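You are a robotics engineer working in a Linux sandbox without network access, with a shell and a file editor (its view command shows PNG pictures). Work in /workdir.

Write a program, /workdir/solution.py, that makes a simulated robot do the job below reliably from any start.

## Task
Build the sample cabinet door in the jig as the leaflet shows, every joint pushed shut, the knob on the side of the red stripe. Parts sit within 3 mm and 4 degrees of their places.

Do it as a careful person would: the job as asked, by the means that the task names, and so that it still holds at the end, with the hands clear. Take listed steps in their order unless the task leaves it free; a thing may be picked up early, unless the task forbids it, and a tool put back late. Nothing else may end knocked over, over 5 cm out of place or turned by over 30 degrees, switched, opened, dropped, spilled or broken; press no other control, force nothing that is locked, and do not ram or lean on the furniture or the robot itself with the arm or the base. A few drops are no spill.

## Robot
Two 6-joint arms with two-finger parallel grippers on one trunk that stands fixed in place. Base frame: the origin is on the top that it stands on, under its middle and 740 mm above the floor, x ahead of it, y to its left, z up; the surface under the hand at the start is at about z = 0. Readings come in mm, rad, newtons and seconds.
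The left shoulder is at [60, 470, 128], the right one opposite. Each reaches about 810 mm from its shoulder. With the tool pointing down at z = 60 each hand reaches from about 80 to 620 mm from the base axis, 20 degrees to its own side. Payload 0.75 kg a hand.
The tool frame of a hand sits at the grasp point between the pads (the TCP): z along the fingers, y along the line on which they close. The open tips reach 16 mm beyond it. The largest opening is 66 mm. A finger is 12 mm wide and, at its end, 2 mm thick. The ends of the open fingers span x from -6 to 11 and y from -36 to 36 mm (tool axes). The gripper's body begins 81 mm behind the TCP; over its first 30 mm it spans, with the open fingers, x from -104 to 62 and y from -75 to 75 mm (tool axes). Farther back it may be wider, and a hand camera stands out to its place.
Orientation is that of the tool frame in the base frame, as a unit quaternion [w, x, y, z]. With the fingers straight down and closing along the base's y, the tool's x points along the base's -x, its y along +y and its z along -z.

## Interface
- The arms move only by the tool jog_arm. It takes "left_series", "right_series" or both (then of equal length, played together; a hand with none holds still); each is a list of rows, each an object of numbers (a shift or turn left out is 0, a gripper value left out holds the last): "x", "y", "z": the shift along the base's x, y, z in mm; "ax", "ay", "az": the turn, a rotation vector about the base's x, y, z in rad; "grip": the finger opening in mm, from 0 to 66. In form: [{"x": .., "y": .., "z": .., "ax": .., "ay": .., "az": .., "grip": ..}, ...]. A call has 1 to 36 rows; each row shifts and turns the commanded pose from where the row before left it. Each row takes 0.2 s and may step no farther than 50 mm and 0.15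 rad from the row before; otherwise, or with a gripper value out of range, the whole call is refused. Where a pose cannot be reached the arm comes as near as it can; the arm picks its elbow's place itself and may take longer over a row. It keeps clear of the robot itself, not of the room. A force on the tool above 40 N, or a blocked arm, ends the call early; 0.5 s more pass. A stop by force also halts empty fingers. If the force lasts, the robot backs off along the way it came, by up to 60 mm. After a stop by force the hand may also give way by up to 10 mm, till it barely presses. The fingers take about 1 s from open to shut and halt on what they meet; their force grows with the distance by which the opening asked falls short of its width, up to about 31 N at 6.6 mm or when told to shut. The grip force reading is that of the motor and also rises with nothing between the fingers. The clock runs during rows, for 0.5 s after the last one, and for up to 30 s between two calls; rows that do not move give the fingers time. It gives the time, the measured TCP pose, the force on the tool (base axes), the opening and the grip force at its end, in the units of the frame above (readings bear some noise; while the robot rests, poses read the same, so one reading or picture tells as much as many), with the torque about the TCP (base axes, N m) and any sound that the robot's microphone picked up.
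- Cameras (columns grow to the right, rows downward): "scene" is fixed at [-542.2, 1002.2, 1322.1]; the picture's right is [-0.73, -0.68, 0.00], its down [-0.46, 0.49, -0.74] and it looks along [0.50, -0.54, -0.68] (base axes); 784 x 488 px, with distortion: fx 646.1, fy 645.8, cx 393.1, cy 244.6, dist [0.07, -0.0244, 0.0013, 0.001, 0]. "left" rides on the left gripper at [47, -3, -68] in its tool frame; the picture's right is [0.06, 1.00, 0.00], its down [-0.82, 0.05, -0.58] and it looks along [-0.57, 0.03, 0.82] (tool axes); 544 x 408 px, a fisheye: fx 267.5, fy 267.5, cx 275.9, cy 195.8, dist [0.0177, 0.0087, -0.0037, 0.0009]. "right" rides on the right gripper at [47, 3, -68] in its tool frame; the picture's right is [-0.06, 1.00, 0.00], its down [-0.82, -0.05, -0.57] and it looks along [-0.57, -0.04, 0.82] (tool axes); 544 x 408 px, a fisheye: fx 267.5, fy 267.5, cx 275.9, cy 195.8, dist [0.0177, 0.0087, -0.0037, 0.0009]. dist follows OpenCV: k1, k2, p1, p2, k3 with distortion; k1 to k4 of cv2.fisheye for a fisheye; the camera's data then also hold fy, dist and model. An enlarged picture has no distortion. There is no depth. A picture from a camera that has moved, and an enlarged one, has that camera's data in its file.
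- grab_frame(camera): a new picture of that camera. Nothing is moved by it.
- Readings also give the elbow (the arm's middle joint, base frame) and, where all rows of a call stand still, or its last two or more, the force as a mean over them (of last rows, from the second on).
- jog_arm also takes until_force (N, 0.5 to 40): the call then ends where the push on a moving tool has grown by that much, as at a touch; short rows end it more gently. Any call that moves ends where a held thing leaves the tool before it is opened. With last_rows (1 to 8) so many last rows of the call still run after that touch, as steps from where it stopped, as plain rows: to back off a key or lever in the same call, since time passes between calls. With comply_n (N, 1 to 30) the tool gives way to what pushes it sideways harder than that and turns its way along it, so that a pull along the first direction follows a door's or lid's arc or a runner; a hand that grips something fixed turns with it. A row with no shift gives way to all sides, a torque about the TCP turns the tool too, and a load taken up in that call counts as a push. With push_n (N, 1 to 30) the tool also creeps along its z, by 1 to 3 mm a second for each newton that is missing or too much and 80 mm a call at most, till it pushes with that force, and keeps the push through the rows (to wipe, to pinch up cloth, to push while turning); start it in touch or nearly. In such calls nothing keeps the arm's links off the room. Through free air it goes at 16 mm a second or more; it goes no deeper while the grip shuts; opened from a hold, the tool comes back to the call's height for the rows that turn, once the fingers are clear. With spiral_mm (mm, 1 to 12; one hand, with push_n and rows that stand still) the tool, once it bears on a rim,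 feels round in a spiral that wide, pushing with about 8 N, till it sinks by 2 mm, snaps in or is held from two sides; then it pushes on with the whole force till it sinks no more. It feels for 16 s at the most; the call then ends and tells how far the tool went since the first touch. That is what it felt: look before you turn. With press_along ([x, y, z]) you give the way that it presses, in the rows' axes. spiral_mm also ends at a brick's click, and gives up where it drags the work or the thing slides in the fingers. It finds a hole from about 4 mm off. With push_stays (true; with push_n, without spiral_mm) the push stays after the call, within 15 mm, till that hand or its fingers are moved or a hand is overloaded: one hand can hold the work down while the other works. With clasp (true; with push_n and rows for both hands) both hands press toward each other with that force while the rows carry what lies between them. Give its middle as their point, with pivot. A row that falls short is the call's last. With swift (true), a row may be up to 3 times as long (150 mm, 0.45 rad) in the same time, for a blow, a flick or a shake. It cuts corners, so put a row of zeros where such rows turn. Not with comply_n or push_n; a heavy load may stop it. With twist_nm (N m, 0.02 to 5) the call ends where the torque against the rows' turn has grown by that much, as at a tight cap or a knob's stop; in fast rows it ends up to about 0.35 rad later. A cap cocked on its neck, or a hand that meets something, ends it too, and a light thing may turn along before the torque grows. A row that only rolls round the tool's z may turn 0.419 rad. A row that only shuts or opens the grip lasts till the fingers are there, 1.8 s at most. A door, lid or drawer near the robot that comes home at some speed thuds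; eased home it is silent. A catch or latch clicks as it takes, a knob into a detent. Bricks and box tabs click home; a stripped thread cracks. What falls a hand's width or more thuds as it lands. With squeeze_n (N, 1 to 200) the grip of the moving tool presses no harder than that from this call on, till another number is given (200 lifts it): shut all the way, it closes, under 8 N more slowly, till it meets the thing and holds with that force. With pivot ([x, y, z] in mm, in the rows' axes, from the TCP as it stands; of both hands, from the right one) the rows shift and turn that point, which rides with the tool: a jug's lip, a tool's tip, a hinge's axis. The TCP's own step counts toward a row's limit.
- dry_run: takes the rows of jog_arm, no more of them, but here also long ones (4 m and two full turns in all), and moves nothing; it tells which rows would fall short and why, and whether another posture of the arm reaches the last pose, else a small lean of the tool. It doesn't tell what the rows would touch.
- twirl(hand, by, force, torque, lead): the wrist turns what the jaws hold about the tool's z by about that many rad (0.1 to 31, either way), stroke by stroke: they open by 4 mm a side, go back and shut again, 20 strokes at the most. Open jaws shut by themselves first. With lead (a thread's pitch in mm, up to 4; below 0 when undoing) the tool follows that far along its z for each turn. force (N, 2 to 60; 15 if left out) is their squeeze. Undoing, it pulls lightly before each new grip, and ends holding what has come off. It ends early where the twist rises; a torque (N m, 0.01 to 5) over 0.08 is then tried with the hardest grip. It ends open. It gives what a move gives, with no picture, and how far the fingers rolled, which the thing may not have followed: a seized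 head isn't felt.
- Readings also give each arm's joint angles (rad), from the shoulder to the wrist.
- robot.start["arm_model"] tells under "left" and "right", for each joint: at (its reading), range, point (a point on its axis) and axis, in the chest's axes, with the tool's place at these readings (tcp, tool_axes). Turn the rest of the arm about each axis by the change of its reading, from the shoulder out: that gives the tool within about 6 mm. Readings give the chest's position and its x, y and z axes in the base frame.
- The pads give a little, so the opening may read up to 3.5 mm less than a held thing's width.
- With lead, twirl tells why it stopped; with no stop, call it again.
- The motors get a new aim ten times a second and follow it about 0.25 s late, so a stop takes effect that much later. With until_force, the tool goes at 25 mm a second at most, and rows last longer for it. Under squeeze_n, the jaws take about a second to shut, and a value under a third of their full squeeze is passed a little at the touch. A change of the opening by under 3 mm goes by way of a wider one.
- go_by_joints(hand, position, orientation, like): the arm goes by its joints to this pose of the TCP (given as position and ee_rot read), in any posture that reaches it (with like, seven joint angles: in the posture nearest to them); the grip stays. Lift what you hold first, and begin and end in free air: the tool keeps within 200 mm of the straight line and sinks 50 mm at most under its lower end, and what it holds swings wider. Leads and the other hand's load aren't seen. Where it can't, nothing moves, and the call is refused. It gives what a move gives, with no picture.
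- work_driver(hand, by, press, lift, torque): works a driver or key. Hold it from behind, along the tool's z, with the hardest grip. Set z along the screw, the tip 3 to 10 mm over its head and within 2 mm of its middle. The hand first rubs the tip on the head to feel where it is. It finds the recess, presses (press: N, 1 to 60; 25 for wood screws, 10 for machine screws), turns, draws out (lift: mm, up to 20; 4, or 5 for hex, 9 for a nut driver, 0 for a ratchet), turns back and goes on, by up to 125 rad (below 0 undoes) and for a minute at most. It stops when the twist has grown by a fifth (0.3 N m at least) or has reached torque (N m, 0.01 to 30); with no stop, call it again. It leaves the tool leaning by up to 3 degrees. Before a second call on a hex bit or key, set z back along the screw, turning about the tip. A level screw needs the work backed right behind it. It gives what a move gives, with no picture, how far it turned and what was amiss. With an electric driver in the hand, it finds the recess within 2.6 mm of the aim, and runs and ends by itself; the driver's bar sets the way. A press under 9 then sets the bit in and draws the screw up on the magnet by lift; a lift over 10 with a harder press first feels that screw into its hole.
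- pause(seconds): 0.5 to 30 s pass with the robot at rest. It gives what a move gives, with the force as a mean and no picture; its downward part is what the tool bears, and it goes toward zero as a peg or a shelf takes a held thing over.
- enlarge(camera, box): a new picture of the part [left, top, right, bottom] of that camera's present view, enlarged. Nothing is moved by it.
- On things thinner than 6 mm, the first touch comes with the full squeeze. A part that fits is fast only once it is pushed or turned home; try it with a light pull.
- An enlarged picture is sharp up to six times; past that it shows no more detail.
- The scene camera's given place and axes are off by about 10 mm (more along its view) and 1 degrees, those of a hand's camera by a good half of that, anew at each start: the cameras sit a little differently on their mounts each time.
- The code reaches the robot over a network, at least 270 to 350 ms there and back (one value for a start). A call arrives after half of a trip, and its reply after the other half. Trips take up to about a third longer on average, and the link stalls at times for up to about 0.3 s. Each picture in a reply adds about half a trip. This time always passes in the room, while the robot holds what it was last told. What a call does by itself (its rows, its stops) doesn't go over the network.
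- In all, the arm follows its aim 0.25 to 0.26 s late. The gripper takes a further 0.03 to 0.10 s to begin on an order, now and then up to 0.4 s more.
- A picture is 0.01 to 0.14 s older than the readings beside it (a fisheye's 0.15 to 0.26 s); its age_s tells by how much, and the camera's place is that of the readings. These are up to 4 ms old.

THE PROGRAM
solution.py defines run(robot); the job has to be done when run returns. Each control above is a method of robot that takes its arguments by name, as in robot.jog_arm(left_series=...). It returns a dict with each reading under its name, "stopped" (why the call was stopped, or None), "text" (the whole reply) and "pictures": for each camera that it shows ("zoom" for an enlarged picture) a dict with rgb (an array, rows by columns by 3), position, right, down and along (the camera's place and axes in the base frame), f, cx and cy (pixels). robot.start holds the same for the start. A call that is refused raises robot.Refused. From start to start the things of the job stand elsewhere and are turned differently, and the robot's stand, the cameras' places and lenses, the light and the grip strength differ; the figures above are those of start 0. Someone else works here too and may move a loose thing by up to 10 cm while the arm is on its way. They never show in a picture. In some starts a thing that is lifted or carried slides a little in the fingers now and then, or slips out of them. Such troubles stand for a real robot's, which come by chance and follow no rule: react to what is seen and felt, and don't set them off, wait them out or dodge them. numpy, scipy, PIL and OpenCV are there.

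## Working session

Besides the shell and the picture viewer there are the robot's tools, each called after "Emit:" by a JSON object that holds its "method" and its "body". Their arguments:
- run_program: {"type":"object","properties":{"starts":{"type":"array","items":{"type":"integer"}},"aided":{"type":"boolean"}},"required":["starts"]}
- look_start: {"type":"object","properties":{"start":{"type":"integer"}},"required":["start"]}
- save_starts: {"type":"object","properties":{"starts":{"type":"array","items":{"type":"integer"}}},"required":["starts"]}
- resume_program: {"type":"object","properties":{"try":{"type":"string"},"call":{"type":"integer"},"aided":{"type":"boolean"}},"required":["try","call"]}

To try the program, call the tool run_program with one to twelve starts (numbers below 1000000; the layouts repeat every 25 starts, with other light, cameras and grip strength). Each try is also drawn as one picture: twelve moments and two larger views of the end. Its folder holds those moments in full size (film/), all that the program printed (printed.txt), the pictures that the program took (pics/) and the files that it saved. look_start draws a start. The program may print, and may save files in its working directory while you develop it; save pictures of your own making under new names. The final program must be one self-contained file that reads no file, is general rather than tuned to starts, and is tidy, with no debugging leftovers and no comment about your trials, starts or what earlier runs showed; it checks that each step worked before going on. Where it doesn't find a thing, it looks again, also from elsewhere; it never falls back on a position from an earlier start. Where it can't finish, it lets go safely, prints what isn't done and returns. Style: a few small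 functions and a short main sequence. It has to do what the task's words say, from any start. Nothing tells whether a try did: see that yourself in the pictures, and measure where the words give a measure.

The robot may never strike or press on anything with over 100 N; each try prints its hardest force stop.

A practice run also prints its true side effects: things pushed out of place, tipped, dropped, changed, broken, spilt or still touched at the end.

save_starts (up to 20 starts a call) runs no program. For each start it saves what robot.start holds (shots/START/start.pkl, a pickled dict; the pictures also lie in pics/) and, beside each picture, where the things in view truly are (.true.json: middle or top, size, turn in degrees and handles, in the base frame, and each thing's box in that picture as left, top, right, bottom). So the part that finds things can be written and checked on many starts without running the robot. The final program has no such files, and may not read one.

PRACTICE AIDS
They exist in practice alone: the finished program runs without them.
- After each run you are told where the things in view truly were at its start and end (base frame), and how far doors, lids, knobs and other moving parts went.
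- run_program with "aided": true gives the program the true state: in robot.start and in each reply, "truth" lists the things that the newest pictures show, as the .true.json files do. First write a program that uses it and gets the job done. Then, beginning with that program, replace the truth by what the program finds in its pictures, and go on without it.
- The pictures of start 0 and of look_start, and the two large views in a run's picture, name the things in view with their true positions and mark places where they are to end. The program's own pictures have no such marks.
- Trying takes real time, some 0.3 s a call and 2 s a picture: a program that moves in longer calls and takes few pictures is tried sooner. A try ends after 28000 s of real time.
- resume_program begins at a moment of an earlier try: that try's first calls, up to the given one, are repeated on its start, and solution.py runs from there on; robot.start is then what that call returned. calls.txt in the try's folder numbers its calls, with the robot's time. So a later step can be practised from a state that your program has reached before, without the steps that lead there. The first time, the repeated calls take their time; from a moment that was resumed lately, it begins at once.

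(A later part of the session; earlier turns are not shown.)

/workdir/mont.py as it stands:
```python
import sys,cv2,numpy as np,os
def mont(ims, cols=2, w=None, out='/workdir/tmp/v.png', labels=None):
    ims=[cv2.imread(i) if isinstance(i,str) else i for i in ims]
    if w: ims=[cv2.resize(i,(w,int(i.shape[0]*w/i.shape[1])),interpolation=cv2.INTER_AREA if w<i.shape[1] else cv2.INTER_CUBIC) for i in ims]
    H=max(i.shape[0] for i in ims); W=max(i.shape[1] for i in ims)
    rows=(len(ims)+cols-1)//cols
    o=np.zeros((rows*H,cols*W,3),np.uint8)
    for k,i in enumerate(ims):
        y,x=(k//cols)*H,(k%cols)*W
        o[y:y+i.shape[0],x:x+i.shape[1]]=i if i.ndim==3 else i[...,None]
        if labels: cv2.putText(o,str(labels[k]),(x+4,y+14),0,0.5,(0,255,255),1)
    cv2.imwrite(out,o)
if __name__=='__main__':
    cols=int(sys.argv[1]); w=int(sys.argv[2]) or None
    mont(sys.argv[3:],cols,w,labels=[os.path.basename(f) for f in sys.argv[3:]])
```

View /workdir/tmp/v.png

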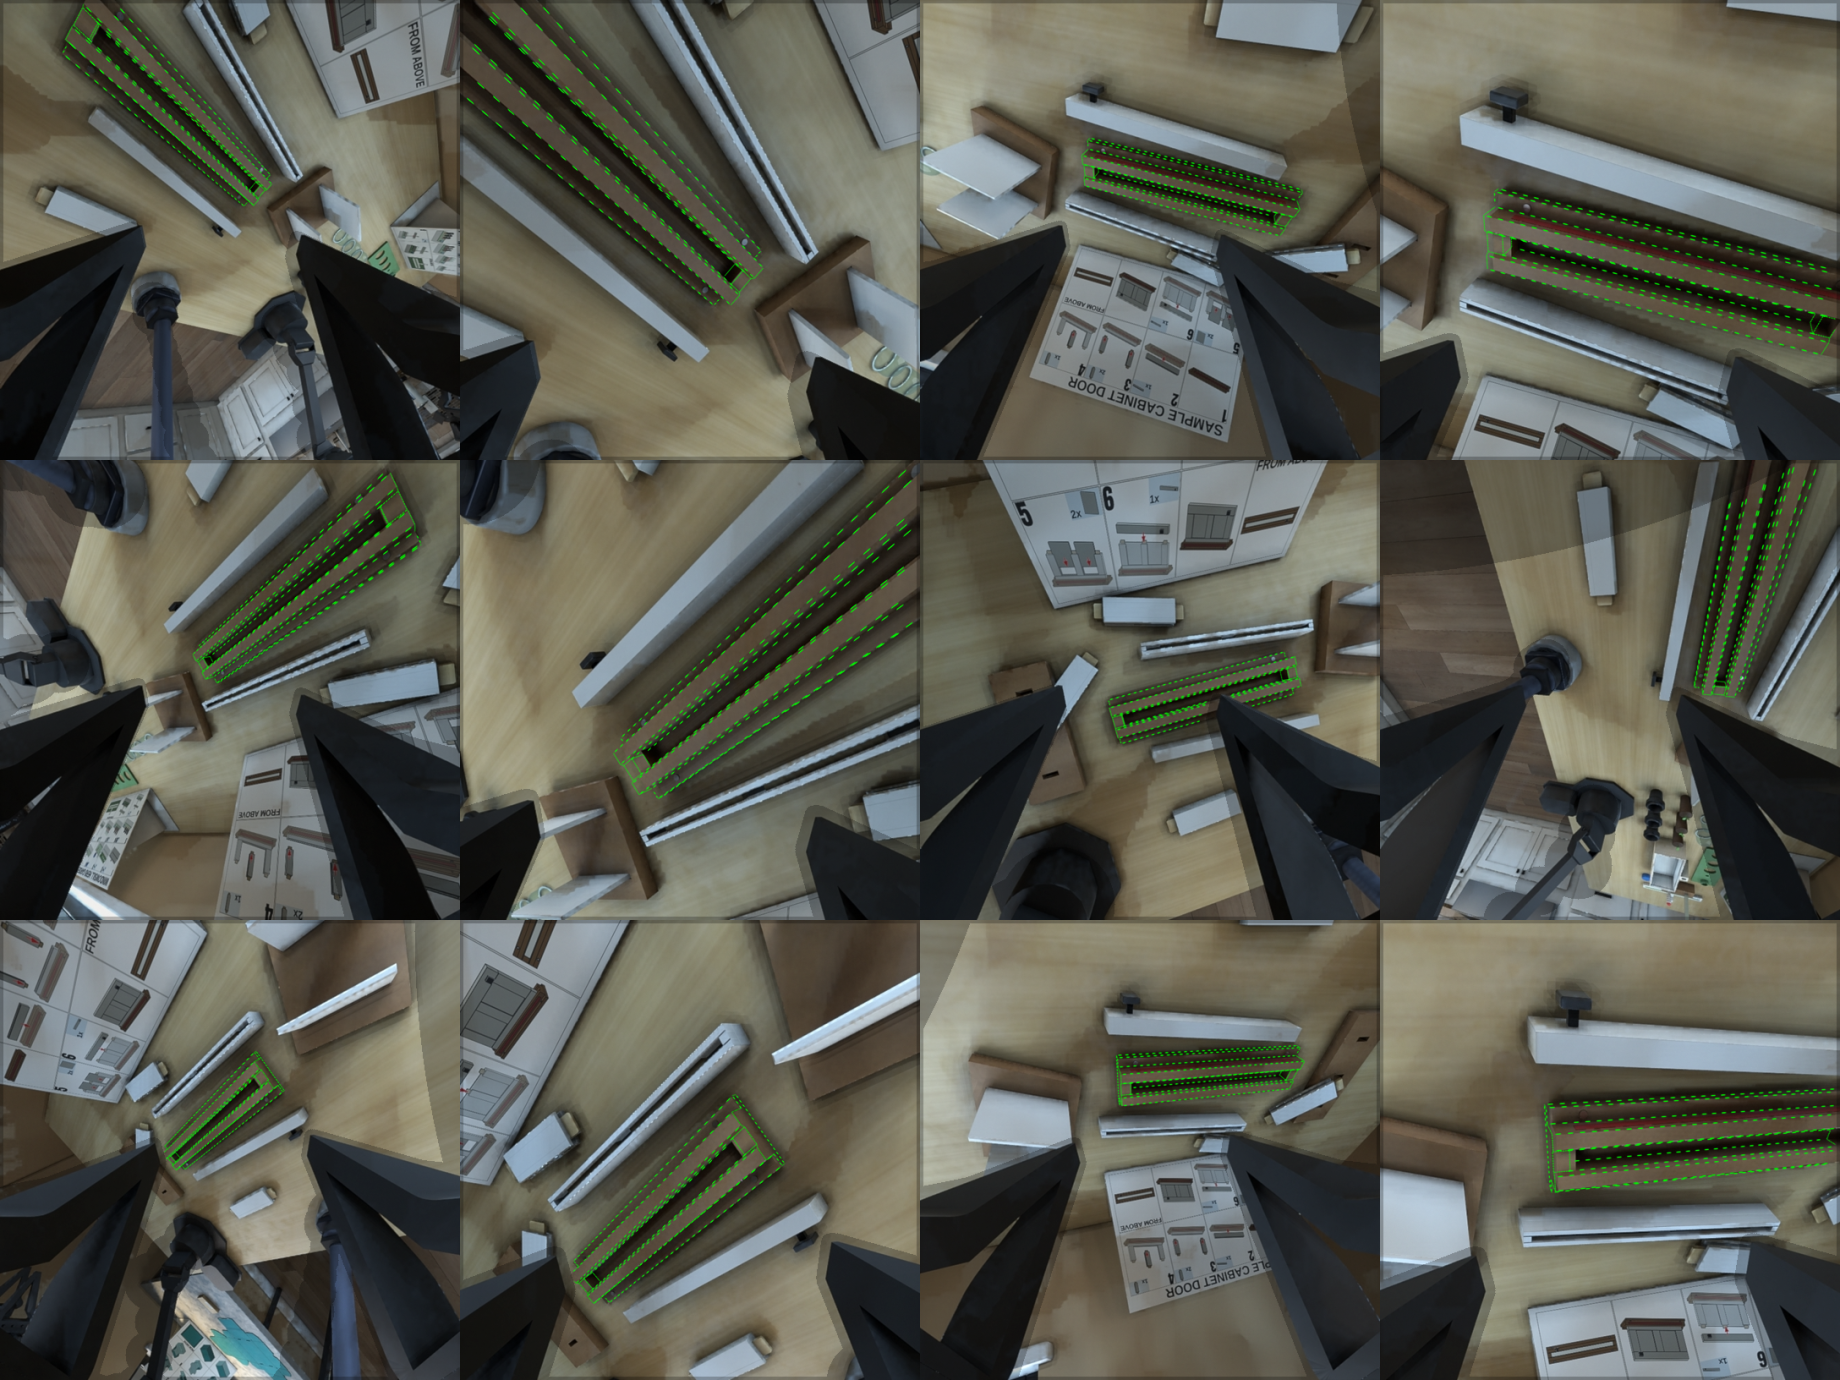

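```bash
cd /workdir && ls && wc -l src/* dev/*
```

```text
dev
mk.sh
mont.py
pics
runs
shots
solution.py
src
start0
tmp
   78 src/a_geom.py
   57 src/b_kin.py
  126 src/c_shapes.py
  108 src/d_arm.py
  163 src/e_view.py
   88 src/f_find.py
   10 dev/harn.py
   28 dev/kin.py
   44 dev/lib.py
   30 dev/mv0.py
  138 dev/off0.py
   12 dev/p1.py
   26 dev/p2.py
   22 dev/p3.py
   35 dev/p4.py
   52 dev/p5.py
   88 dev/vis0.py
 1105 total
```

```bash
cd /workdir && cat src/a_geom.py src/b_kin.py src/c_shapes.py src/d_arm.py
```

```text
"""Builds the sample cabinet door in its jig with two arms.

The hand cameras survey the table, which also calibrates the arms. Each part is then
picked up, passed between the hands where reach or grip demands it, lined up over its
joint by fitting its edges in both hand cameras, pushed home and checked.
Lengths are in mm, angles in rad, poses are 4 x 4 matrices in the base frame.
"""
import itertools
from collections import namedtuple

import cv2
import numpy as np
from numpy.linalg import inv, norm
from scipy.ndimage import gaussian_filter1d
from scipy.optimize import least_squares
from scipy.spatial import ConvexHull
from scipy.spatial.transform import Rotation

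X, Y, Z = range(3)
PI = np.pi
RANDOM = np.random.default_rng(0)


class Failed(Exception):
    """A step did not work."""


# ---------------------------------------------------------------- poses

def shift(x=0.0, y=0.0, z=0.0):
    """Pose, or array of poses, of a pure shift."""
    T = np.zeros(np.broadcast(x, y, z).shape + (4, 4)) + np.eye(4)
    T[..., X, 3], T[..., Y, 3], T[..., Z, 3] = x, y, z
    return T


def turn(axis, angle):
    """Pose, or array of poses, of a turn about a coordinate axis."""
    T = np.zeros(np.shape(angle) + (4, 4)) + np.eye(4)
    i, j = (axis + 1) % 3, (axis + 2) % 3
    T[..., i, i] = T[..., j, j] = np.cos(angle)
    T[..., j, i] = np.sin(angle)
    T[..., i, j] = -T[..., j, i]
    return T


def to_pose(vector):
    """Pose from a shift and a rotation vector."""
    T = shift(*vector[:3])
    T[:3, :3] = cv2.Rodrigues(np.array(vector[3:], float))[0]
    return T


def step_between(A, B):
    """Shift and rotation vector, in base axes, that lead from pose A to pose B."""
    return np.r_[B[:3, 3] - A[:3, 3], Rotation.from_matrix(B[:3, :3] @ A[:3, :3].T).as_rotvec()]


def stepped(T, step):
    """Pose T after a shift and a turn in base axes."""
    return shift(*(T[:3, 3] + step[:3])) @ to_pose(np.r_[0, 0, 0, step[3:]]) @ shift(*-T[:3, 3]) @ T


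def carry(T, points):
    """Points given in a pose, or in each of an array of poses, seen from outside."""
    if T.ndim == 2:
        return np.asarray(points) @ T[:3, :3].T + T[:3, 3]
    return np.asarray(points) @ np.swapaxes(T[..., :3, :3], -1, -2) + T[..., None, :3, 3]


def grid(*axes):
    """One flat array for each axis, together holding all combinations."""
    return [a.ravel() for a in np.meshgrid(*axes, indexing="ij")]


def unit(v):
    return v / norm(v, axis=-1, keepdims=True)


# ---------------------------------------------------------------- arm geometry

SIDES = {"left": 1, "right": -1}
SHOULDER = np.array([60.0, 470.0, 128.0])
UPPER_ARM, ELBOW_OFFSET, FOREARM, WRIST_TO_TCP = 300.0, 59.55, 300.0, 199.7
JOINT_SIGNS = {"left": np.array([-1, 1, 1, -1, 1, -1]), "right": np.ones(6)}
JOINT_LOW = np.array([-2.6, -1.5, 0.35, -2.4, 0.25, -2.95])
JOINT_HIGH = np.array([2.6, 1.15, 2.7, 2.4, 2.1, 2.95])
JOINT_PLAY = np.array([2.2, 14.0, 4.5, 3.3, 1.8, 1.2]) / 1000


def shoulder(side):
    return SHOULDER * [1, SIDES[side], 1]


def arm_links(side, q):
    """Poses of upper arm, forearm and tool for joint angles q."""
    q = np.moveaxis(q, -1, 0)
    upper = shift(*shoulder(side)) @ turn(Z, q[0]) @ turn(Y, q[1])
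    fore = upper @ shift(ELBOW_OFFSET, 0, UPPER_ARM) @ turn(Y, q[2])
    wrist = fore @ shift(z=FOREARM) @ turn(Z, q[3]) @ turn(Y, q[4]) @ turn(Z, q[5])
    return upper, fore, wrist @ shift(z=WRIST_TO_TCP)


def forward(side, q):
    return arm_links(side, q)[2]


def inverse(side, T):
    """Joint angles for tool poses, elbow up; out of reach the elbow angle is out of range."""
    w = T[..., :3, 3] - WRIST_TO_TCP * T[..., :3, Z] - shoulder(side)
    upper, lean = np.hypot(ELBOW_OFFSET, UPPER_ARM), np.arctan2(ELBOW_OFFSET, UPPER_ARM)
    cosine = ((w * w).sum(-1) - upper ** 2 - FOREARM ** 2) / (2 * upper * FOREARM)
    bend = np.arccos(np.clip(cosine, -1, 1))
    waist = np.arctan2(w[..., Y], w[..., X])
    lift = (np.arctan2(np.hypot(w[..., X], w[..., Y]), w[..., Z]) - lean
            - np.arctan2(FOREARM * np.sin(bend), upper + FOREARM * np.cos(bend)))
    M = turn(Y, -lift - bend - lean) @ turn(Z, -waist) @ T
    return np.stack([waist, lift, bend + lean, np.arctan2(M[..., Y, Z], M[..., X, Z]),
                     np.arccos(np.clip(M[..., Z, Z], -1, 1)),
                     np.arctan2(M[..., Z, Y], -M[..., Z, X])], -1)


def joint_margin(q):
    """How far joint angles are inside the working range."""
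    return np.minimum(q - JOINT_LOW, JOINT_HIGH - q).min(-1)


def read_joints(side, reply):
    """Joint angles of a reply, sharpened by its finer reading of the tool's position."""
    q = np.delete(reply[side + "_joint angles"], 2) * JOINT_SIGNS[side]
    place = forward(side, q)[:3, 3]
    J = (forward(side, q + 1e-4 * np.eye(6))[:, :3, 3] - place).T / 1e-4
    miss = np.array(reply[side + "_position"]) - place
    return q + J.T @ np.linalg.solve(J @ J.T + 200 ** 2 * np.eye(3), miss)



# ---------------------------------------------------------------- shapes

def box(x, y, z):
    """Corners of a box; a single number stands for a span about zero."""
    return np.transpose(grid(*[(-a, a) if np.isscalar(a) else a for a in (x, y, z)])).astype(float)


def prism(half_length, outline):
    """Corners of a bar along x with the given y-z outline."""
    return np.array([[x, y, z] for x in (-half_length, half_length) for y, z in outline], float)


def mirrored(solid, axis):
    return [solid, solid * (1 - 2 * np.eye(3)[axis])]


class Shape:
    """A union of convex solids: their face planes, and short pieces of all edges."""

    def __init__(self, *solids):
        hulls = [ConvexHull(corners) for corners in solids]
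        self.planes = np.array([np.resize(np.unique(h.equations.round(5) + 0.0, axis=0), (7, 4))
                                for h in hulls])
        self.solids, self.corners = solids, np.vstack(solids)
        self.edges = np.vstack([pieces for hull in hulls for pieces in self.creases(hull)])
        low, high = self.corners.min(0), self.corners.max(0)
        spots = grid(*[np.linspace(a + min(9, (b - a) / 2), b - min(9, (b - a) / 2), 1 + int((b - a) / 24))
                       for a, b in zip(low, high)])
        self.balls = np.column_stack(spots + [np.full(len(spots[0]), 12.0)])

    def creases(self, hull):
        """Middles and half spans of the pieces of one solid's edges that the union has too."""
        for i, k in np.ndindex(hull.neighbors.shape):
            j = hull.neighbors[i, k]
            m, n = hull.equations[[i, j], :3]
            if j > i and m @ n < 0.999:
                a, b = hull.points[np.delete(hull.simplices[i], k)]
                count = int(np.ceil(1.7 * norm(b - a) ** 0.5))
                middles = a + (np.arange(count)[:, None] + 0.5) / count * (b - a)
                u, v = unit(m + n) / 20, unit(m - n) / 20
                buried = sum(distance(self.planes, middles + d) < 0 for d in (u, -u, v, -v))
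                pieces = np.stack([middles, np.tile((b - a) / count / 2, (count, 1))], 1)
                yield pieces[(distance(self.planes, middles + u) > 0) == (buried < 2)]


def distance(planes, points):
    """Least distance of points from convex solids; negative inside."""
    heights = np.tensordot(planes[..., :3], points, (-1, -1)).T + planes[..., 3].T
    return heights.max(-2).min(-1).T


def hidden(planes, eye, points):
    """Whether a convex solid lies between the eye and each point."""
    start = (planes[..., :3] @ eye + planes[..., 3] + 0.03)[..., None]
    rate = planes[..., :3] @ (points - eye).T + 1e-9
    enter = np.where(rate < 0, -start / rate, 0).max(1)
    leave = np.where(rate > 0, -start / rate, 1).min(1)
    return (np.maximum(enter, 0) < np.minimum(leave, 1)).any(0)


class Body:
    """A thing with a shape and a pose."""

    def __init__(self, name, shape, pose):
        self.name, self.shape, self.pose = name, shape, pose

    @property
    def planes(self):
        return self.shape.planes @ inv(self.pose)

    @property
    def corners(self):
        return carry(self.pose, self.shape.corners)


# Parts are described as they stand in the door: x along the stiles, y through the door, z up.
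GROOVE = 3.4
STILE_SOLIDS = [box(150, 9.5, (-20, 12)), *mirrored(box(150, (GROOVE, 9.5), (12, 20)), Y),
                *mirrored(box((142, 150), GROOVE, (12, 20)), X)]
PLAIN_STILE = Shape(*STILE_SOLIDS)
KNOB_STILE = Shape(*[solid * [1, 1, -1] for solid in STILE_SOLIDS])
RAIL = Shape(box(20, 9.5, 60), box(12, 3, 76))
PANEL = Shape(box(52, 3, 66.5))
JIG = Shape(box(166, 40, (0, 8.5)), *mirrored(box((150.5, 166), 9.6, (8.5, 28.3)), X),
            *mirrored(prism(166, [(9.6, 8.5), (26.3, 8.5), (26.3, 32.3), (12.1, 32.3), (9.6, 28.3)]), Y))
RAIL_HOLDER = Shape(box(110, 45, (0, 23)))
PANEL_HOLDER = Shape(box(68, 80, (0, 25)))
FINGER_SOLIDS = [np.vstack([box((-0.5, 9.7), (0, 1.2), [15.65]), box((-14.1, 16.9), (3.8, 18.7), [-22])]),
                 np.vstack([box((-14.1, 16.9), (3.8, 18.7), [-22]), box((-28, 29), (7.6, 60), [-60])])]
FINGERS = [Shape(*[solid * [1, sign, 1] for solid in FINGER_SOLIDS]) for sign in (1, -1)]
ROOM = Body("room", Shape(box(2000, 2000, (-100, 0)), box((720, 900), 2000, 2000), box(45, 45, 1000)),
            np.eye(4))

# Balls (x, y, z, radius) that fill the robot.
FINGER_BALLS = np.array([
    [1.6, 1.2, 13.5, 2.2], [7.6, 1.2, 13.5, 2.2], [0, 3.4, 6, 3.8], [7.8, 3.4, 6, 3.8], [-1.5, 6.4, -4, 5.6],
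    [7.8, 6.4, -4, 5.6], [-4, 10.5, -17, 8], [8, 10.5, -17, 8], [-7, 18, -35, 14], [6, 18, -35, 14],
    [0, 27, -60, 22]])
HAND_BALLS = np.array([[0, y, -98, 26] for y in (-55, -20, 20, 55)] + [
    [50, 0, -79, 21], [40, 0, -110, 26], [-72, 0, -108, 34], [0, 0, -135, 42], [0, 0, -170, 42]])
FOREARM_BALLS = np.array([[0, 0, z, 42] for z in (0, 60, 120, 180, 240, 300)])
UPPER_ARM_BALLS = np.array([[0, 0, z, 48] for z in (150, 225, 300)])
STAND_BALLS = np.array([[0, 0, z, 45 if z < 80 else 24] for z in range(20, 700, 30)]
                       + [[60, y, z, 72] for y in (-470, 470) for z in (30, 110, 190)])


def carry_balls(T, balls):
    middles = carry(T, balls[:, :3])
    return np.concatenate([middles, np.broadcast_to(balls[:, 3:], middles.shape[:-1] + (1,))], -1)


def hand_balls(opening):
    finger = FINGER_BALLS + [0, opening / 2, 0, 0]
    return np.vstack([finger, finger * [1, -1, 1, 1], HAND_BALLS])


def gap_to_solids(balls, planes):
    return (distance(planes, balls[..., :3]) - balls[..., 3]).min(-1)


def gap_to_balls(balls, others):
    a, b = balls[..., :3], others[..., :3]
    squares = (a * a).sum(-1)[..., None] + (b * b).sum(-1)[..., None, :] - 2 * a @ np.swapaxes(b, -1, -2)
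    return (np.sqrt(abs(squares)) - balls[..., 3:] - others[..., None, :, 3]).min((-1, -2))


# ---------------------------------------------------------------- one arm

ROW_KEYS = ("x", "y", "z", "ax", "ay", "az")
ROW_LIMIT = np.array([49.0, 0.148])


def picture_pose(picture):
    T = shift(*picture["position"])
    T[:3, :3] = Rotation.from_matrix(np.transpose([picture[k] for k in ("right", "down", "along")])).as_matrix()
    return T


def row_steps(poses):
    """The steps along a chain of poses, and their sizes as shares of the longest row."""
    steps = np.array([step_between(a, b) for a, b in zip(poses, poses[1:])])
    return steps, (norm(steps.reshape(-1, 2, 3), axis=2) / ROW_LIMIT).max(1)


class Arm:
    """One arm: its readings, its calibration and what it holds."""

    def __init__(self, robot, side):
        self.robot, self.side = robot, side
        self.error = np.zeros(15)       # joint offsets, shift of the base, offset of the fingers
        self.sag = np.zeros(6)          # lead of each joint's command at the middle of its play
        self.load = self.grasp = None   # the part held, and the tool's pose in that part
        self.read(robot.start)
        self.aim = self.q
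        self.lens = robot.start["pictures"][side]
        self.mount = inv(forward(side, self.q)) @ picture_pose(self.lens)
        self.eye = self.mount           # the camera's true pose, seen from the fingers

    def read(self, reply):
        self.q, self.opening = read_joints(self.side, reply), reply[self.side + "_opening"]
        if self.load:
            self.load.pose = self.tool() @ inv(self.grasp)

    def tool(self, q=None):
        """True pose of the fingers' frame at joint readings q."""
        q = self.q if q is None else q
        return shift(*self.error[6:9]) @ forward(self.side, q + self.error[:6]) @ to_pose(self.error[9:])

    def solve(self, T):
        """Joint readings at which the fingers' frame truly has pose T."""
        T = shift(*-self.error[6:9]) @ T @ inv(to_pose(self.error[9:]))
        return inverse(self.side, T) - self.error[:6]

    def fingers(self):
        return [Body("finger", shape, self.tool() @ shift(y=sign * self.opening / 2))
                for sign, shape in zip((1, -1), FINGERS)]

    def balls(self, q=None, opening=None):
        upper, fore, _ = arm_links(self.side, self.q if q is None else q)
        hand = hand_balls(self.opening if opening is None else opening)
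        return np.concatenate([carry_balls(upper, UPPER_ARM_BALLS), carry_balls(fore, FOREARM_BALLS),
                               carry_balls(self.tool(q), hand)], -2)

    def jog(self, rows, **options):
        reply = self.robot.jog_arm(**{self.side + "_series": rows}, **options)
        self.read(reply)
        return reply

    def grip(self, opening):
        self.jog([{"grip": float(opening)}, {}])

    def follow(self, path, **options):
        """Run through joint angles, one a row, leading each joint by its play. Returns why it stopped."""
        aims, last = [self.aim], self.q
        for q in path:
            lead = aims[-1] - last + 30 * (q - last)
            aims.append(q + np.clip(lead, self.sag - JOINT_PLAY, self.sag + JOINT_PLAY))
            last = q
        rows = []
        for step, size in zip(*row_steps(forward(self.side, np.array(aims)))):
            rows += [dict(zip(ROW_KEYS, map(float, step / (1 + int(size)))))] * (1 + int(size))
        for first in range(0, len(rows), 36):
            stopped = self.jog(rows[first:first + 36], **options)["stopped"]
            if stopped:
                break
        self.aim = self.q + self.sag if stopped else aims[-1]
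        return stopped

    def settle(self, q):
        """One small correcting move to joint angles q, after learning how the joints sag."""
        lead = self.aim - self.q
        self.sag = np.clip(self.sag, lead - JOINT_PLAY, lead + JOINT_PLAY)
        self.follow([q])

    def sweep(self, waypoints):
        """Go through joint angles on straight legs that begin and end gently."""
        path, self.sag = [], np.zeros(6)
        for a, b in zip([self.q] + waypoints, waypoints):
            size = 8 * row_steps(forward(self.side, np.linspace(a, b, 9)))[1].max()
            t = np.linspace(0, 1, 3 + int(size / 0.68))[1:, None]
            path += list(a + (b - a) * t * t * (3 - 2 * t))
        return self.follow(path)

    def slide(self, T, row=12.0, **options):
        """Take the tool to pose T in a straight line, `row` mm a row. Returns why it stopped."""
        start = self.tool()
        step = step_between(start, T)
        count = 1 + int(max(norm(step[:3]), 300 * norm(step[3:])) / row)
        path = self.solve(np.array([stepped(start, step * (k + 1) / count) for k in range(count)]))
        if joint_margin(path).min() < -0.2:
            raise Failed("the %s hand cannot reach that far" % self.side)
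        return self.follow(path, **options)
```

```bash
cd /workdir && cat src/e_view.py src/f_find.py dev/lib.py dev/harn.py tmp/t10.py
```

```text
# ---------------------------------------------------------------- pictures

class View:
    """An enlarged picture of a hand camera, with the robot masked out."""

    def __init__(self, arm, picture, robot_balls):
        self.arm, self.rgb = arm, picture["rgb"]
        self.image = np.sqrt(self.rgb.astype(np.float32) / 255)
        self.f, self.middle = picture["f"], np.array([picture["cx"], picture["cy"]])
        self.q = inverse(arm.side, picture_pose(picture) @ inv(arm.mount))
        self.pose = arm.tool(self.q) @ arm.eye
        self.free = np.pad(np.ones(np.subtract(self.rgb.shape[:2], 8), np.float32), 4)
        for *spot, radius in carry_balls(inv(self.pose), robot_balls):
            if spot[Z] > radius + 10:
                middle = self.middle + self.f * np.array(spot[:2]) / spot[Z]
                cv2.circle(self.free, middle.astype(int), int(self.f * radius * norm(spot) / spot[Z] ** 2), 0, -1)

    def without(self, bodies, rim):
        """The mask with these bodies, and a rim of so many rad around them, cut out too."""
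        mask = self.free.copy()
        for body in bodies:
            for solid in body.shape.solids:
                corners = carry(inv(self.pose) @ body.pose, solid)
                pixels = self.middle + self.f * corners[:, :2] / np.maximum(corners[:, 2:], 5)
                if corners[:, Z].max() > 5:
                    outline = cv2.convexHull(pixels.astype(np.int32))
                    cv2.fillConvexPoly(mask, outline, 0)
                    cv2.polylines(mask, [outline], True, 0, 1 + int(2 * rim * self.f))
        return mask

    def project(self, points):
        local = carry(inv(self.pose), points)
        return self.middle + self.f * local[..., :2] / np.maximum(local[..., 2:], 1e-3)

    def shows(self, points):
        return sample(self.free, self.project(points)) > 0.99


def sample(image, pixels):
    """Image values at an array of pixel positions; zero outside."""
    flat = np.clip(pixels, -9, 9999).reshape(-1, 2).astype(np.float32)
    square = np.resize(flat, (len(flat) // 512 + 1, 512, 2))
    values = cv2.remap(image, square, None, cv2.INTER_LINEAR).reshape((-1,) + image.shape[2:])
    return values[:len(flat)].reshape(pixels.shape[:-1] + image.shape[2:])


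# ---------------------------------------------------------------- fitting shapes to edges

# Views and bodies that may move together, by about sigma (3 shifts, 3 turns) in the pivot's axes.
Slack = namedtuple("Slack", "members pivot sigma")
STEPS = np.arange(-18, 19)


class Marks:
    """The pieces of a body's edges that a view shows, and the steps in colour across them."""

    def __init__(self, view, body, solids):
        self.view, self.body = view, body
        middles, halves = np.moveaxis(body.shape.edges, 1, 0)
        ends = carry(body.pose, np.array([middles - 0.8 * halves, middles + 0.8 * halves]))
        keep = np.flatnonzero(view.shows(ends).all(0))
        for end in ends:
            keep = keep[~hidden(solids, view.pose[:3, 3], end[keep])]
        a, b = view.project(ends[:, keep])
        self.points, self.pixels, self.spans = ends.mean(0)[keep], (a + b) / 2, (b - a) / 2
        self.normals = unit(self.spans[:, ::-1] * [1, -1] + 1e-9)
        self.weights = np.minimum(norm(b - a, axis=1) / 8, 1)

    def rates(self, pivot):
        """Pixels by which each mark moves across its edge as the body moves in the pivot's axes."""
        moved = self.view.project(self.points[:, None] + pivot[:3, :3].T / 100) - self.pixels[:, None]
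        rates = (moved * self.normals[:, None]).sum(-1) * 100
        return np.hstack([rates, np.cross(carry(inv(pivot), self.points), rates)])

    def profiles(self, stride):
        """Strength and place of the colour steps across each mark, in strides."""
        across = self.pixels[:, None] + stride * STEPS[:, None] * self.normals[:, None]
        spots = across[:, :, None] + np.linspace(-1, 1, 7)[:, None] * self.spans[:, None, None]
        colours = sample(cv2.GaussianBlur(self.view.image, (0, 0), stride / 2), spots).mean(2)
        slope = norm(gaussian_filter1d(colours, 0.8, axis=1, order=1), axis=2)
        before, after = np.roll(slope, 1, 1), np.roll(slope, -1, 1)
        peak = (slope > before) & (slope >= after) & (abs(STEPS) < 17) & (sample(self.view.free, across) > 0.99)
        place = STEPS + peak * 0.5 * (after - before) / np.maximum(2 * slope - before - after, 1e-9)
        return peak * np.clip((slope - 0.003) / 0.035, 0, 1) ** 1.3, place


def align(rates, weights, strength, place, done, tries):
    """The motion, in sigmas, that best lays marks on colour steps, from a number of random beginnings."""
    count, size = rates.shape
    moves = RANDOM.normal(0, 1, (tries, size)) * np.linspace(0, 1.3, tries)[:, None]
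    products = (rates[:, :, None] * rates[:, None]).reshape(count, -1)
    for blur in (3.0, 2.0, 1.3, 0.9)[0 if tries > 1 else 1:]:
        near, moment = (gaussian_filter1d(a, blur, axis=1) * blur * 2.5 for a in (strength, strength * place))
        for _ in range(3):
            shifts = moves @ rates.T
            at = np.arange(count), np.clip(np.rint(shifts).astype(int) - STEPS[0], 0, len(STEPS) - 1)
            support = near[at] / (near[at] + 0.25)
            trust = support * weights / (2 * blur ** 2)
            pull = (trust * (moment[at] / (near[at] + 1e-9) - shifts)) @ rates - done - moves
            stiffness = (trust @ products).reshape(-1, size, size) + np.eye(size)
            moves += np.linalg.solve(stiffness, pull[..., None])[..., 0]
    best = np.argmax(support @ weights - ((done + moves) ** 2).sum(1))
    return moves[best], support[best]


def give(slacks, move):
    for slack, part in zip(slacks, move.reshape(-1, 6)):
        motion = slack.pivot @ to_pose(part * slack.sigma) @ inv(slack.pivot)
        for member in slack.members:
            member.pose = motion @ member.pose


def converge(pairs, slacks, bodies, done):
    """Coarse to fine, move the slacks on from `done` till the edges match. Returns marks and a score."""
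    used = np.concatenate([s.sigma for s in slacks]) > 0
    give(slacks, done)
    for share in (1, 0.3, 0.1, 0):
        found = [Marks(view, body, np.vstack([b.planes for b in {body, *bodies}])) for view, body in pairs]
        found = [marks for marks in found if len(marks.points) > 3]
        if not found:
            return [], -np.inf
        columns = []
        for marks in found:
            rates = np.hstack([marks.rates(s.pivot) * s.sigma * ((marks.body in s.members) - (marks.view in s.members))
                               for s in slacks])[:, used]
            stride = np.clip(share * np.percentile(norm(rates, axis=1), 80) / 7, 1, 5)
            columns.append((rates / stride, marks.weights, *marks.profiles(stride)))
        move = np.zeros_like(done)
        move[used], support = align(*map(np.concatenate, zip(*columns)), done[used], 40 if share > 0.2 else 1)
        give(slacks, move)
        done = done + move
    for marks, part in zip(found, np.split(support, np.cumsum([len(m.points) for m in found]))):
        marks.support = part
    return found, sum((m.support - 0.3) @ m.weights for m in found) - done[used] @ done[used]


def fit(pairs, slacks, bodies=(), attempts=2):
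    """Move the slacks so that in each (view, body) pair the body's edges lie on the picture's.

    `bodies` may hide edges. Returns the marks, each with the support that it found, and a score.
    """
    members = list({member for slack in slacks for member in slack.members})
    before, results = [member.pose for member in members], []
    for attempt in range(attempts):
        found, score = converge(pairs, slacks, bodies, RANDOM.normal(0, min(attempt, 0.8), 6 * len(slacks)))
        results.append((found, score, [member.pose for member in members]))
        for member, pose in zip(members, before):
            member.pose = pose
    found, score, poses = max(results, key=lambda result: result[1])
    for member, pose in zip(members, poses):
        member.pose = pose
    return found, score


def loose(members, pivot, mm, rad):
    return Slack(members, pivot, np.r_[np.broadcast_to(mm, 3), np.broadcast_to(rad, 3)])


def agreement(found):
    """Share of the marks that lie on an edge of their picture."""
    return sum(m.support @ m.weights for m in found) / (sum(m.weights.sum() for m in found) + 3)


# ---------------------------------------------------------------- finding things by colour

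CELL = 4.0
PLAN_X, PLAN_Y = np.arange(-60, 700, CELL), np.arange(-620, 760, CELL)
WHITE, BROWN = 0, 1


def plan_points(height):
    return np.stack(np.meshgrid(PLAN_X, PLAN_Y, [height], indexing="ij"), -1)[:, :, 0]


def colours(view):
    """How white and how brown each pixel is, measured against the table top."""
    logs = np.log(cv2.GaussianBlur(view.rgb.astype(np.float32), (0, 0), 1) + 3)
    table = plan_points(0)[20:-35:3, 10:-10:3]
    table = sample(logs, view.project(table[view.shows(table)]))
    red, green, blue = np.moveaxis(logs - np.median(table, 0), -1, 0)
    cool = blue - red - np.median(table @ [-1, 0, 1]) + np.median(table, 0) @ [-1, 0, 1]
    white = np.clip(cool / 0.35, -0.3, 1) * np.clip((blue + 0.5) / 0.4, 0, 1)
    brown = np.clip((red - green + 0.3 * np.minimum(cool, 0)) / 0.14, -0.2, 1)
    return np.float32([white, brown])


def plan(views, known, colour, height):
    """A map of one colour on a level plane, from all views, leaving out the known bodies."""
    points, total, count = plan_points(height), 0, 0.2
    for view in views:
        pixels = view.project(points)
        weight = sample(view.without(known, 0.005), pixels) * unit(view.pose[:3, 3] - points)[..., Z] ** 2
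        total, count = total + weight * sample(colours(view)[colour], pixels), count + weight
    return np.float32(total / count)


def rectangles(colour_map, length, width, yaws=np.arange(0, PI, PI / 36), rim=12):
    """Yields (contrast, pose) of the places, best first, where the map shows a rectangle of that size."""
    reach = int((np.hypot(length, width) / 2 + 2 * rim) / CELL)
    u, v = np.mgrid[-reach:reach + 1, -reach:reach + 1] * CELL
    scores = []
    for yaw in yaws:
        along = abs(u * np.cos(yaw) + v * np.sin(yaw)) - length / 2
        across = abs(v * np.cos(yaw) - u * np.sin(yaw)) - width / 2
        inside, ends, sides = (np.clip(0.5 - np.maximum(a, b) / CELL, 0, 1) for a, b in (
            (along, across), (abs(along - rim) - rim / 2, across), (along, abs(across - rim) - rim / 2)))
        kernel = inside / inside.sum() - 0.3 * ends / ends.sum() - 0.5 * sides / sides.sum()
        scores.append(cv2.filter2D(colour_map, -1, kernel, borderType=cv2.BORDER_CONSTANT))
    best, turns = np.max(scores, 0), np.argmax(scores, 0)
    while True:
        i, j = np.unravel_index(best.argmax(), best.shape)
        yield best[i, j], shift(PLAN_X[i], PLAN_Y[j]) @ turn(Z, yaws[turns[i, j]])
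        best[np.hypot(*np.meshgrid(PLAN_Y - PLAN_Y[j], PLAN_X - PLAN_X[i])) < 25] = -1


# ---------------------------------------------------------------- calibration

# A body's pose in a view, with the root of its information matrix.
Sighting = namedtuple("Sighting", "view body pose root")
ARM_SIGMA = np.r_[0.03, 0.03, 0.03, 0.05, 0.05, 0.08, 5, 5, 3, 1.5, 1.5, 1.5, 0.008, 0.008, 0.008]


def sighting(marks):
    rates = marks.rates(marks.body.pose)
    information = rates.T @ (rates * (marks.weights * marks.support)[:, None]) / 3 + 1e-9 * np.eye(6)
    spread = inv(information) + np.diag([0.3, 0.3, 0.3, 0.002, 0.002, 0.002]) ** 2
    return Sighting(marks.view, marks.body, inv(marks.view.pose) @ marks.body.pose, inv(np.linalg.cholesky(spread)))


def calibrate(arms, sightings):
    """Find the arms' errors, and the places on the table, that explain the sightings best."""
    bodies = list(dict.fromkeys(s.body for s in sightings))
    poses = [body.pose for body in bodies]

    def misses(x):
        for arm, part in zip(arms, x[:30].reshape(2, 15)):
            arm.error = part * ARM_SIGMA
        for body, pose, (dx, dy, yaw) in zip(bodies, poses, x[30:].reshape(-1, 3)):
            body.pose = stepped(pose, np.array([dx, dy, 0, 0, 0, yaw / 100]))
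        cameras = {arm: iter(arm.tool(np.array([arm.q] + [s.view.q for s in sightings if s.view.arm is arm]))[1:]
                             @ arm.eye) for arm in arms}
        off = inv([next(cameras[s.view.arm]) @ s.pose for s in sightings]) @ [s.body.pose for s in sightings]
        steps = np.hstack([off[:, :3, 3], Rotation.from_matrix(off[:, :3, :3]).as_rotvec()])
        scaled = np.einsum("nij,nj->ni", [s.root for s in sightings], steps)
        squares = (scaled ** 2).sum(1, keepdims=True) / 12 + 1e-9
        return np.r_[(scaled * np.sqrt(np.log1p(squares) / squares)).ravel(), x[:30]]

    start = np.concatenate([arm.error / ARM_SIGMA for arm in arms] + [np.zeros(3 * len(bodies))])
    return misses(least_squares(misses, start, method="lm", xtol=1e-4, ftol=1e-4).x)
import pickle,time,sys,glob,json,os
sys.path.insert(0,'/workdir')
for f in sorted(glob.glob('/workdir/src/*.py')): exec(compile(open(f).read(),f,'exec'))
from mont import mont
np.set_printoptions(precision=2,suppress=True,linewidth=200)
def loadlog(run):
    d=glob.glob(f'/workdir/runs/{run}*')[0]; L=pickle.load(open(d+'/log.pkl','rb')); F=sorted(glob.glob(d+'/pics/*zoom.png')); i=0
    for n,k,r in L:
        if n=='enlarge' and i<len(F): r['pictures']['zoom']['file']=F[i]; i+=1
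    return L
def rgb(p):
    if p['rgb'] is None: p['rgb']=np.ascontiguousarray(cv2.imread(p['file'])[:,:,::-1])
    return p
def draw(v,bodies,scale=2,occ=None):
    im=cv2.resize((v.rgb[:,:,::-1]*(0.75+0.25*v.free[...,None])).astype(np.uint8),None,fx=scale,fy=scale,interpolation=cv2.INTER_CUBIC)
    sol=np.vstack([b.planes for b in occ or bodies])
    for b in bodies:
        m=Marks(v,b,sol)
        for p,s in zip(m.pixels,m.spans):
            a,c=((p-s*.5+.5)*scale-.5)*16,((p+s*.5+.5)*scale-.5)*16
            cv2.line(im,a.astype(int),c.astype(int),(0,255,0),1,cv2.LINE_AA,4)
    return im
class Fake:
    def __init__(s,L): s.start=L[0][2]
def replay(L,arms):
    """yields (arm, other arm, box, picture, truth) with readings set"""
    for n,k,r in L[1:]:
        if 'left_position' in r:
            for a in arms.values(): a.read(r)
        if n=='enlarge': yield arms[k['camera']],arms['left' if k['camera']=='right' else 'right'],k['box'],rgb(r['pictures']['zoom']),r.get('truth')
SURV=sorted(os.path.basename(d) for d in glob.glob('/workdir/runs/009*')+glob.glob('/workdir/runs/010*'))
def survey_views(run):
    L=loadlog(run); arms={h:Arm(Fake(L),h) for h in SIDES}; F={h:[] for h in SIDES}; V=[]; T={}
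    for a,o,b,p,t in replay(L,arms):
        for x in t or []: T[(x['name'],round(x['centre'][0]/8),round(x['centre'][1]/8))]=x
        v=View(a,p,np.vstack([o.balls(),a.balls()[:9],STAND_BALLS]))
        if b[0]==130:
            v.pose=a.eye; F[a.side]+=[(v,Body('f',f.shape,inv(a.tool())@f.pose)) for f in a.fingers()]
            if len(F[a.side])==4:
                a.eye=pickle.load(open(f'/workdir/tmp/eye_{run}.pkl','rb'))[a.side]
        else:
            v.free=v.without(a.fingers(),.02)
            v.wide=b[0]==95; V.append(v)
    return arms,V,list(T.values())
import pickle, cv2, time
LOG=[]
def strip(r): return dict(r,pictures={k:dict(p,rgb=None) for k,p in (r.get('pictures') or {}).items()})
class Rec:
    def __init__(s,robot): s.r=robot; s.start=robot.start; s.Refused=robot.Refused; LOG.append(('start',{},strip(robot.start)))
    def __getattr__(s,n):
        def f(**k):
            out=getattr(s.r,n)(**k); LOG.append((n,k,strip(out))); return out
        return f
def dump(): pickle.dump(LOG,open('log.pkl','wb'))
exec(open('/workdir/dev/lib.py').read())
ims=[]
YAW=PI/2+np.arange(-.2,.21,.04)
for run in SURV[int(sys.argv[1])::int(sys.argv[2])]:
    t=time.time(); arms,V,T=survey_views(run); A=list(arms.values())
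    c,P=next(rectangles(plan([v for v in V if v.wide],[],BROWN,20),332,70,YAW)); jig=Body('jig',JIG,P); S=[]; o=[]
    for v in V:
        v.pose=v.arm.tool(v.q)@v.arm.eye
        if v.shows(carry(jig.pose,np.c_[np.linspace(-170,170,20),np.zeros(20),np.full(20,20)])).mean()<0.75: continue
        m=plan([v],[],BROWN,20); d=np.hypot(*np.meshgrid(PLAN_Y-jig.pose[1,3],(PLAN_X-jig.pose[0,3])*2)); m[d>280]=0
        c1,P=next(rectangles(m,332,70,YAW)); v.pose=jig.pose@inv(P)@v.pose
        fo,sc=fit([(v,jig)],[loose([v],jig.pose,[8,5,8],[.04,.03,.02])],attempts=4); q=agreement(fo); o.append(f'{v.arm.side[0]}{c1:.2f}/{q:.2f}')
        if run[-2:] in sys.argv[3:]: ims.append(draw(v,[jig],1))
        if q>0.45: S.append(sighting(fo[0])); r=calibrate(A,S)
    print(run[-2:],round(c,2),jig.pose[:2,3].round(1),round(np.degrees(np.arctan2(jig.pose[1,0],jig.pose[0,0])),1),*o,np.round(norm(r[:-30].reshape(-1,6),axis=1),1),round(time.time()-t))
if ims: mont(ims[:12],4,460)
```

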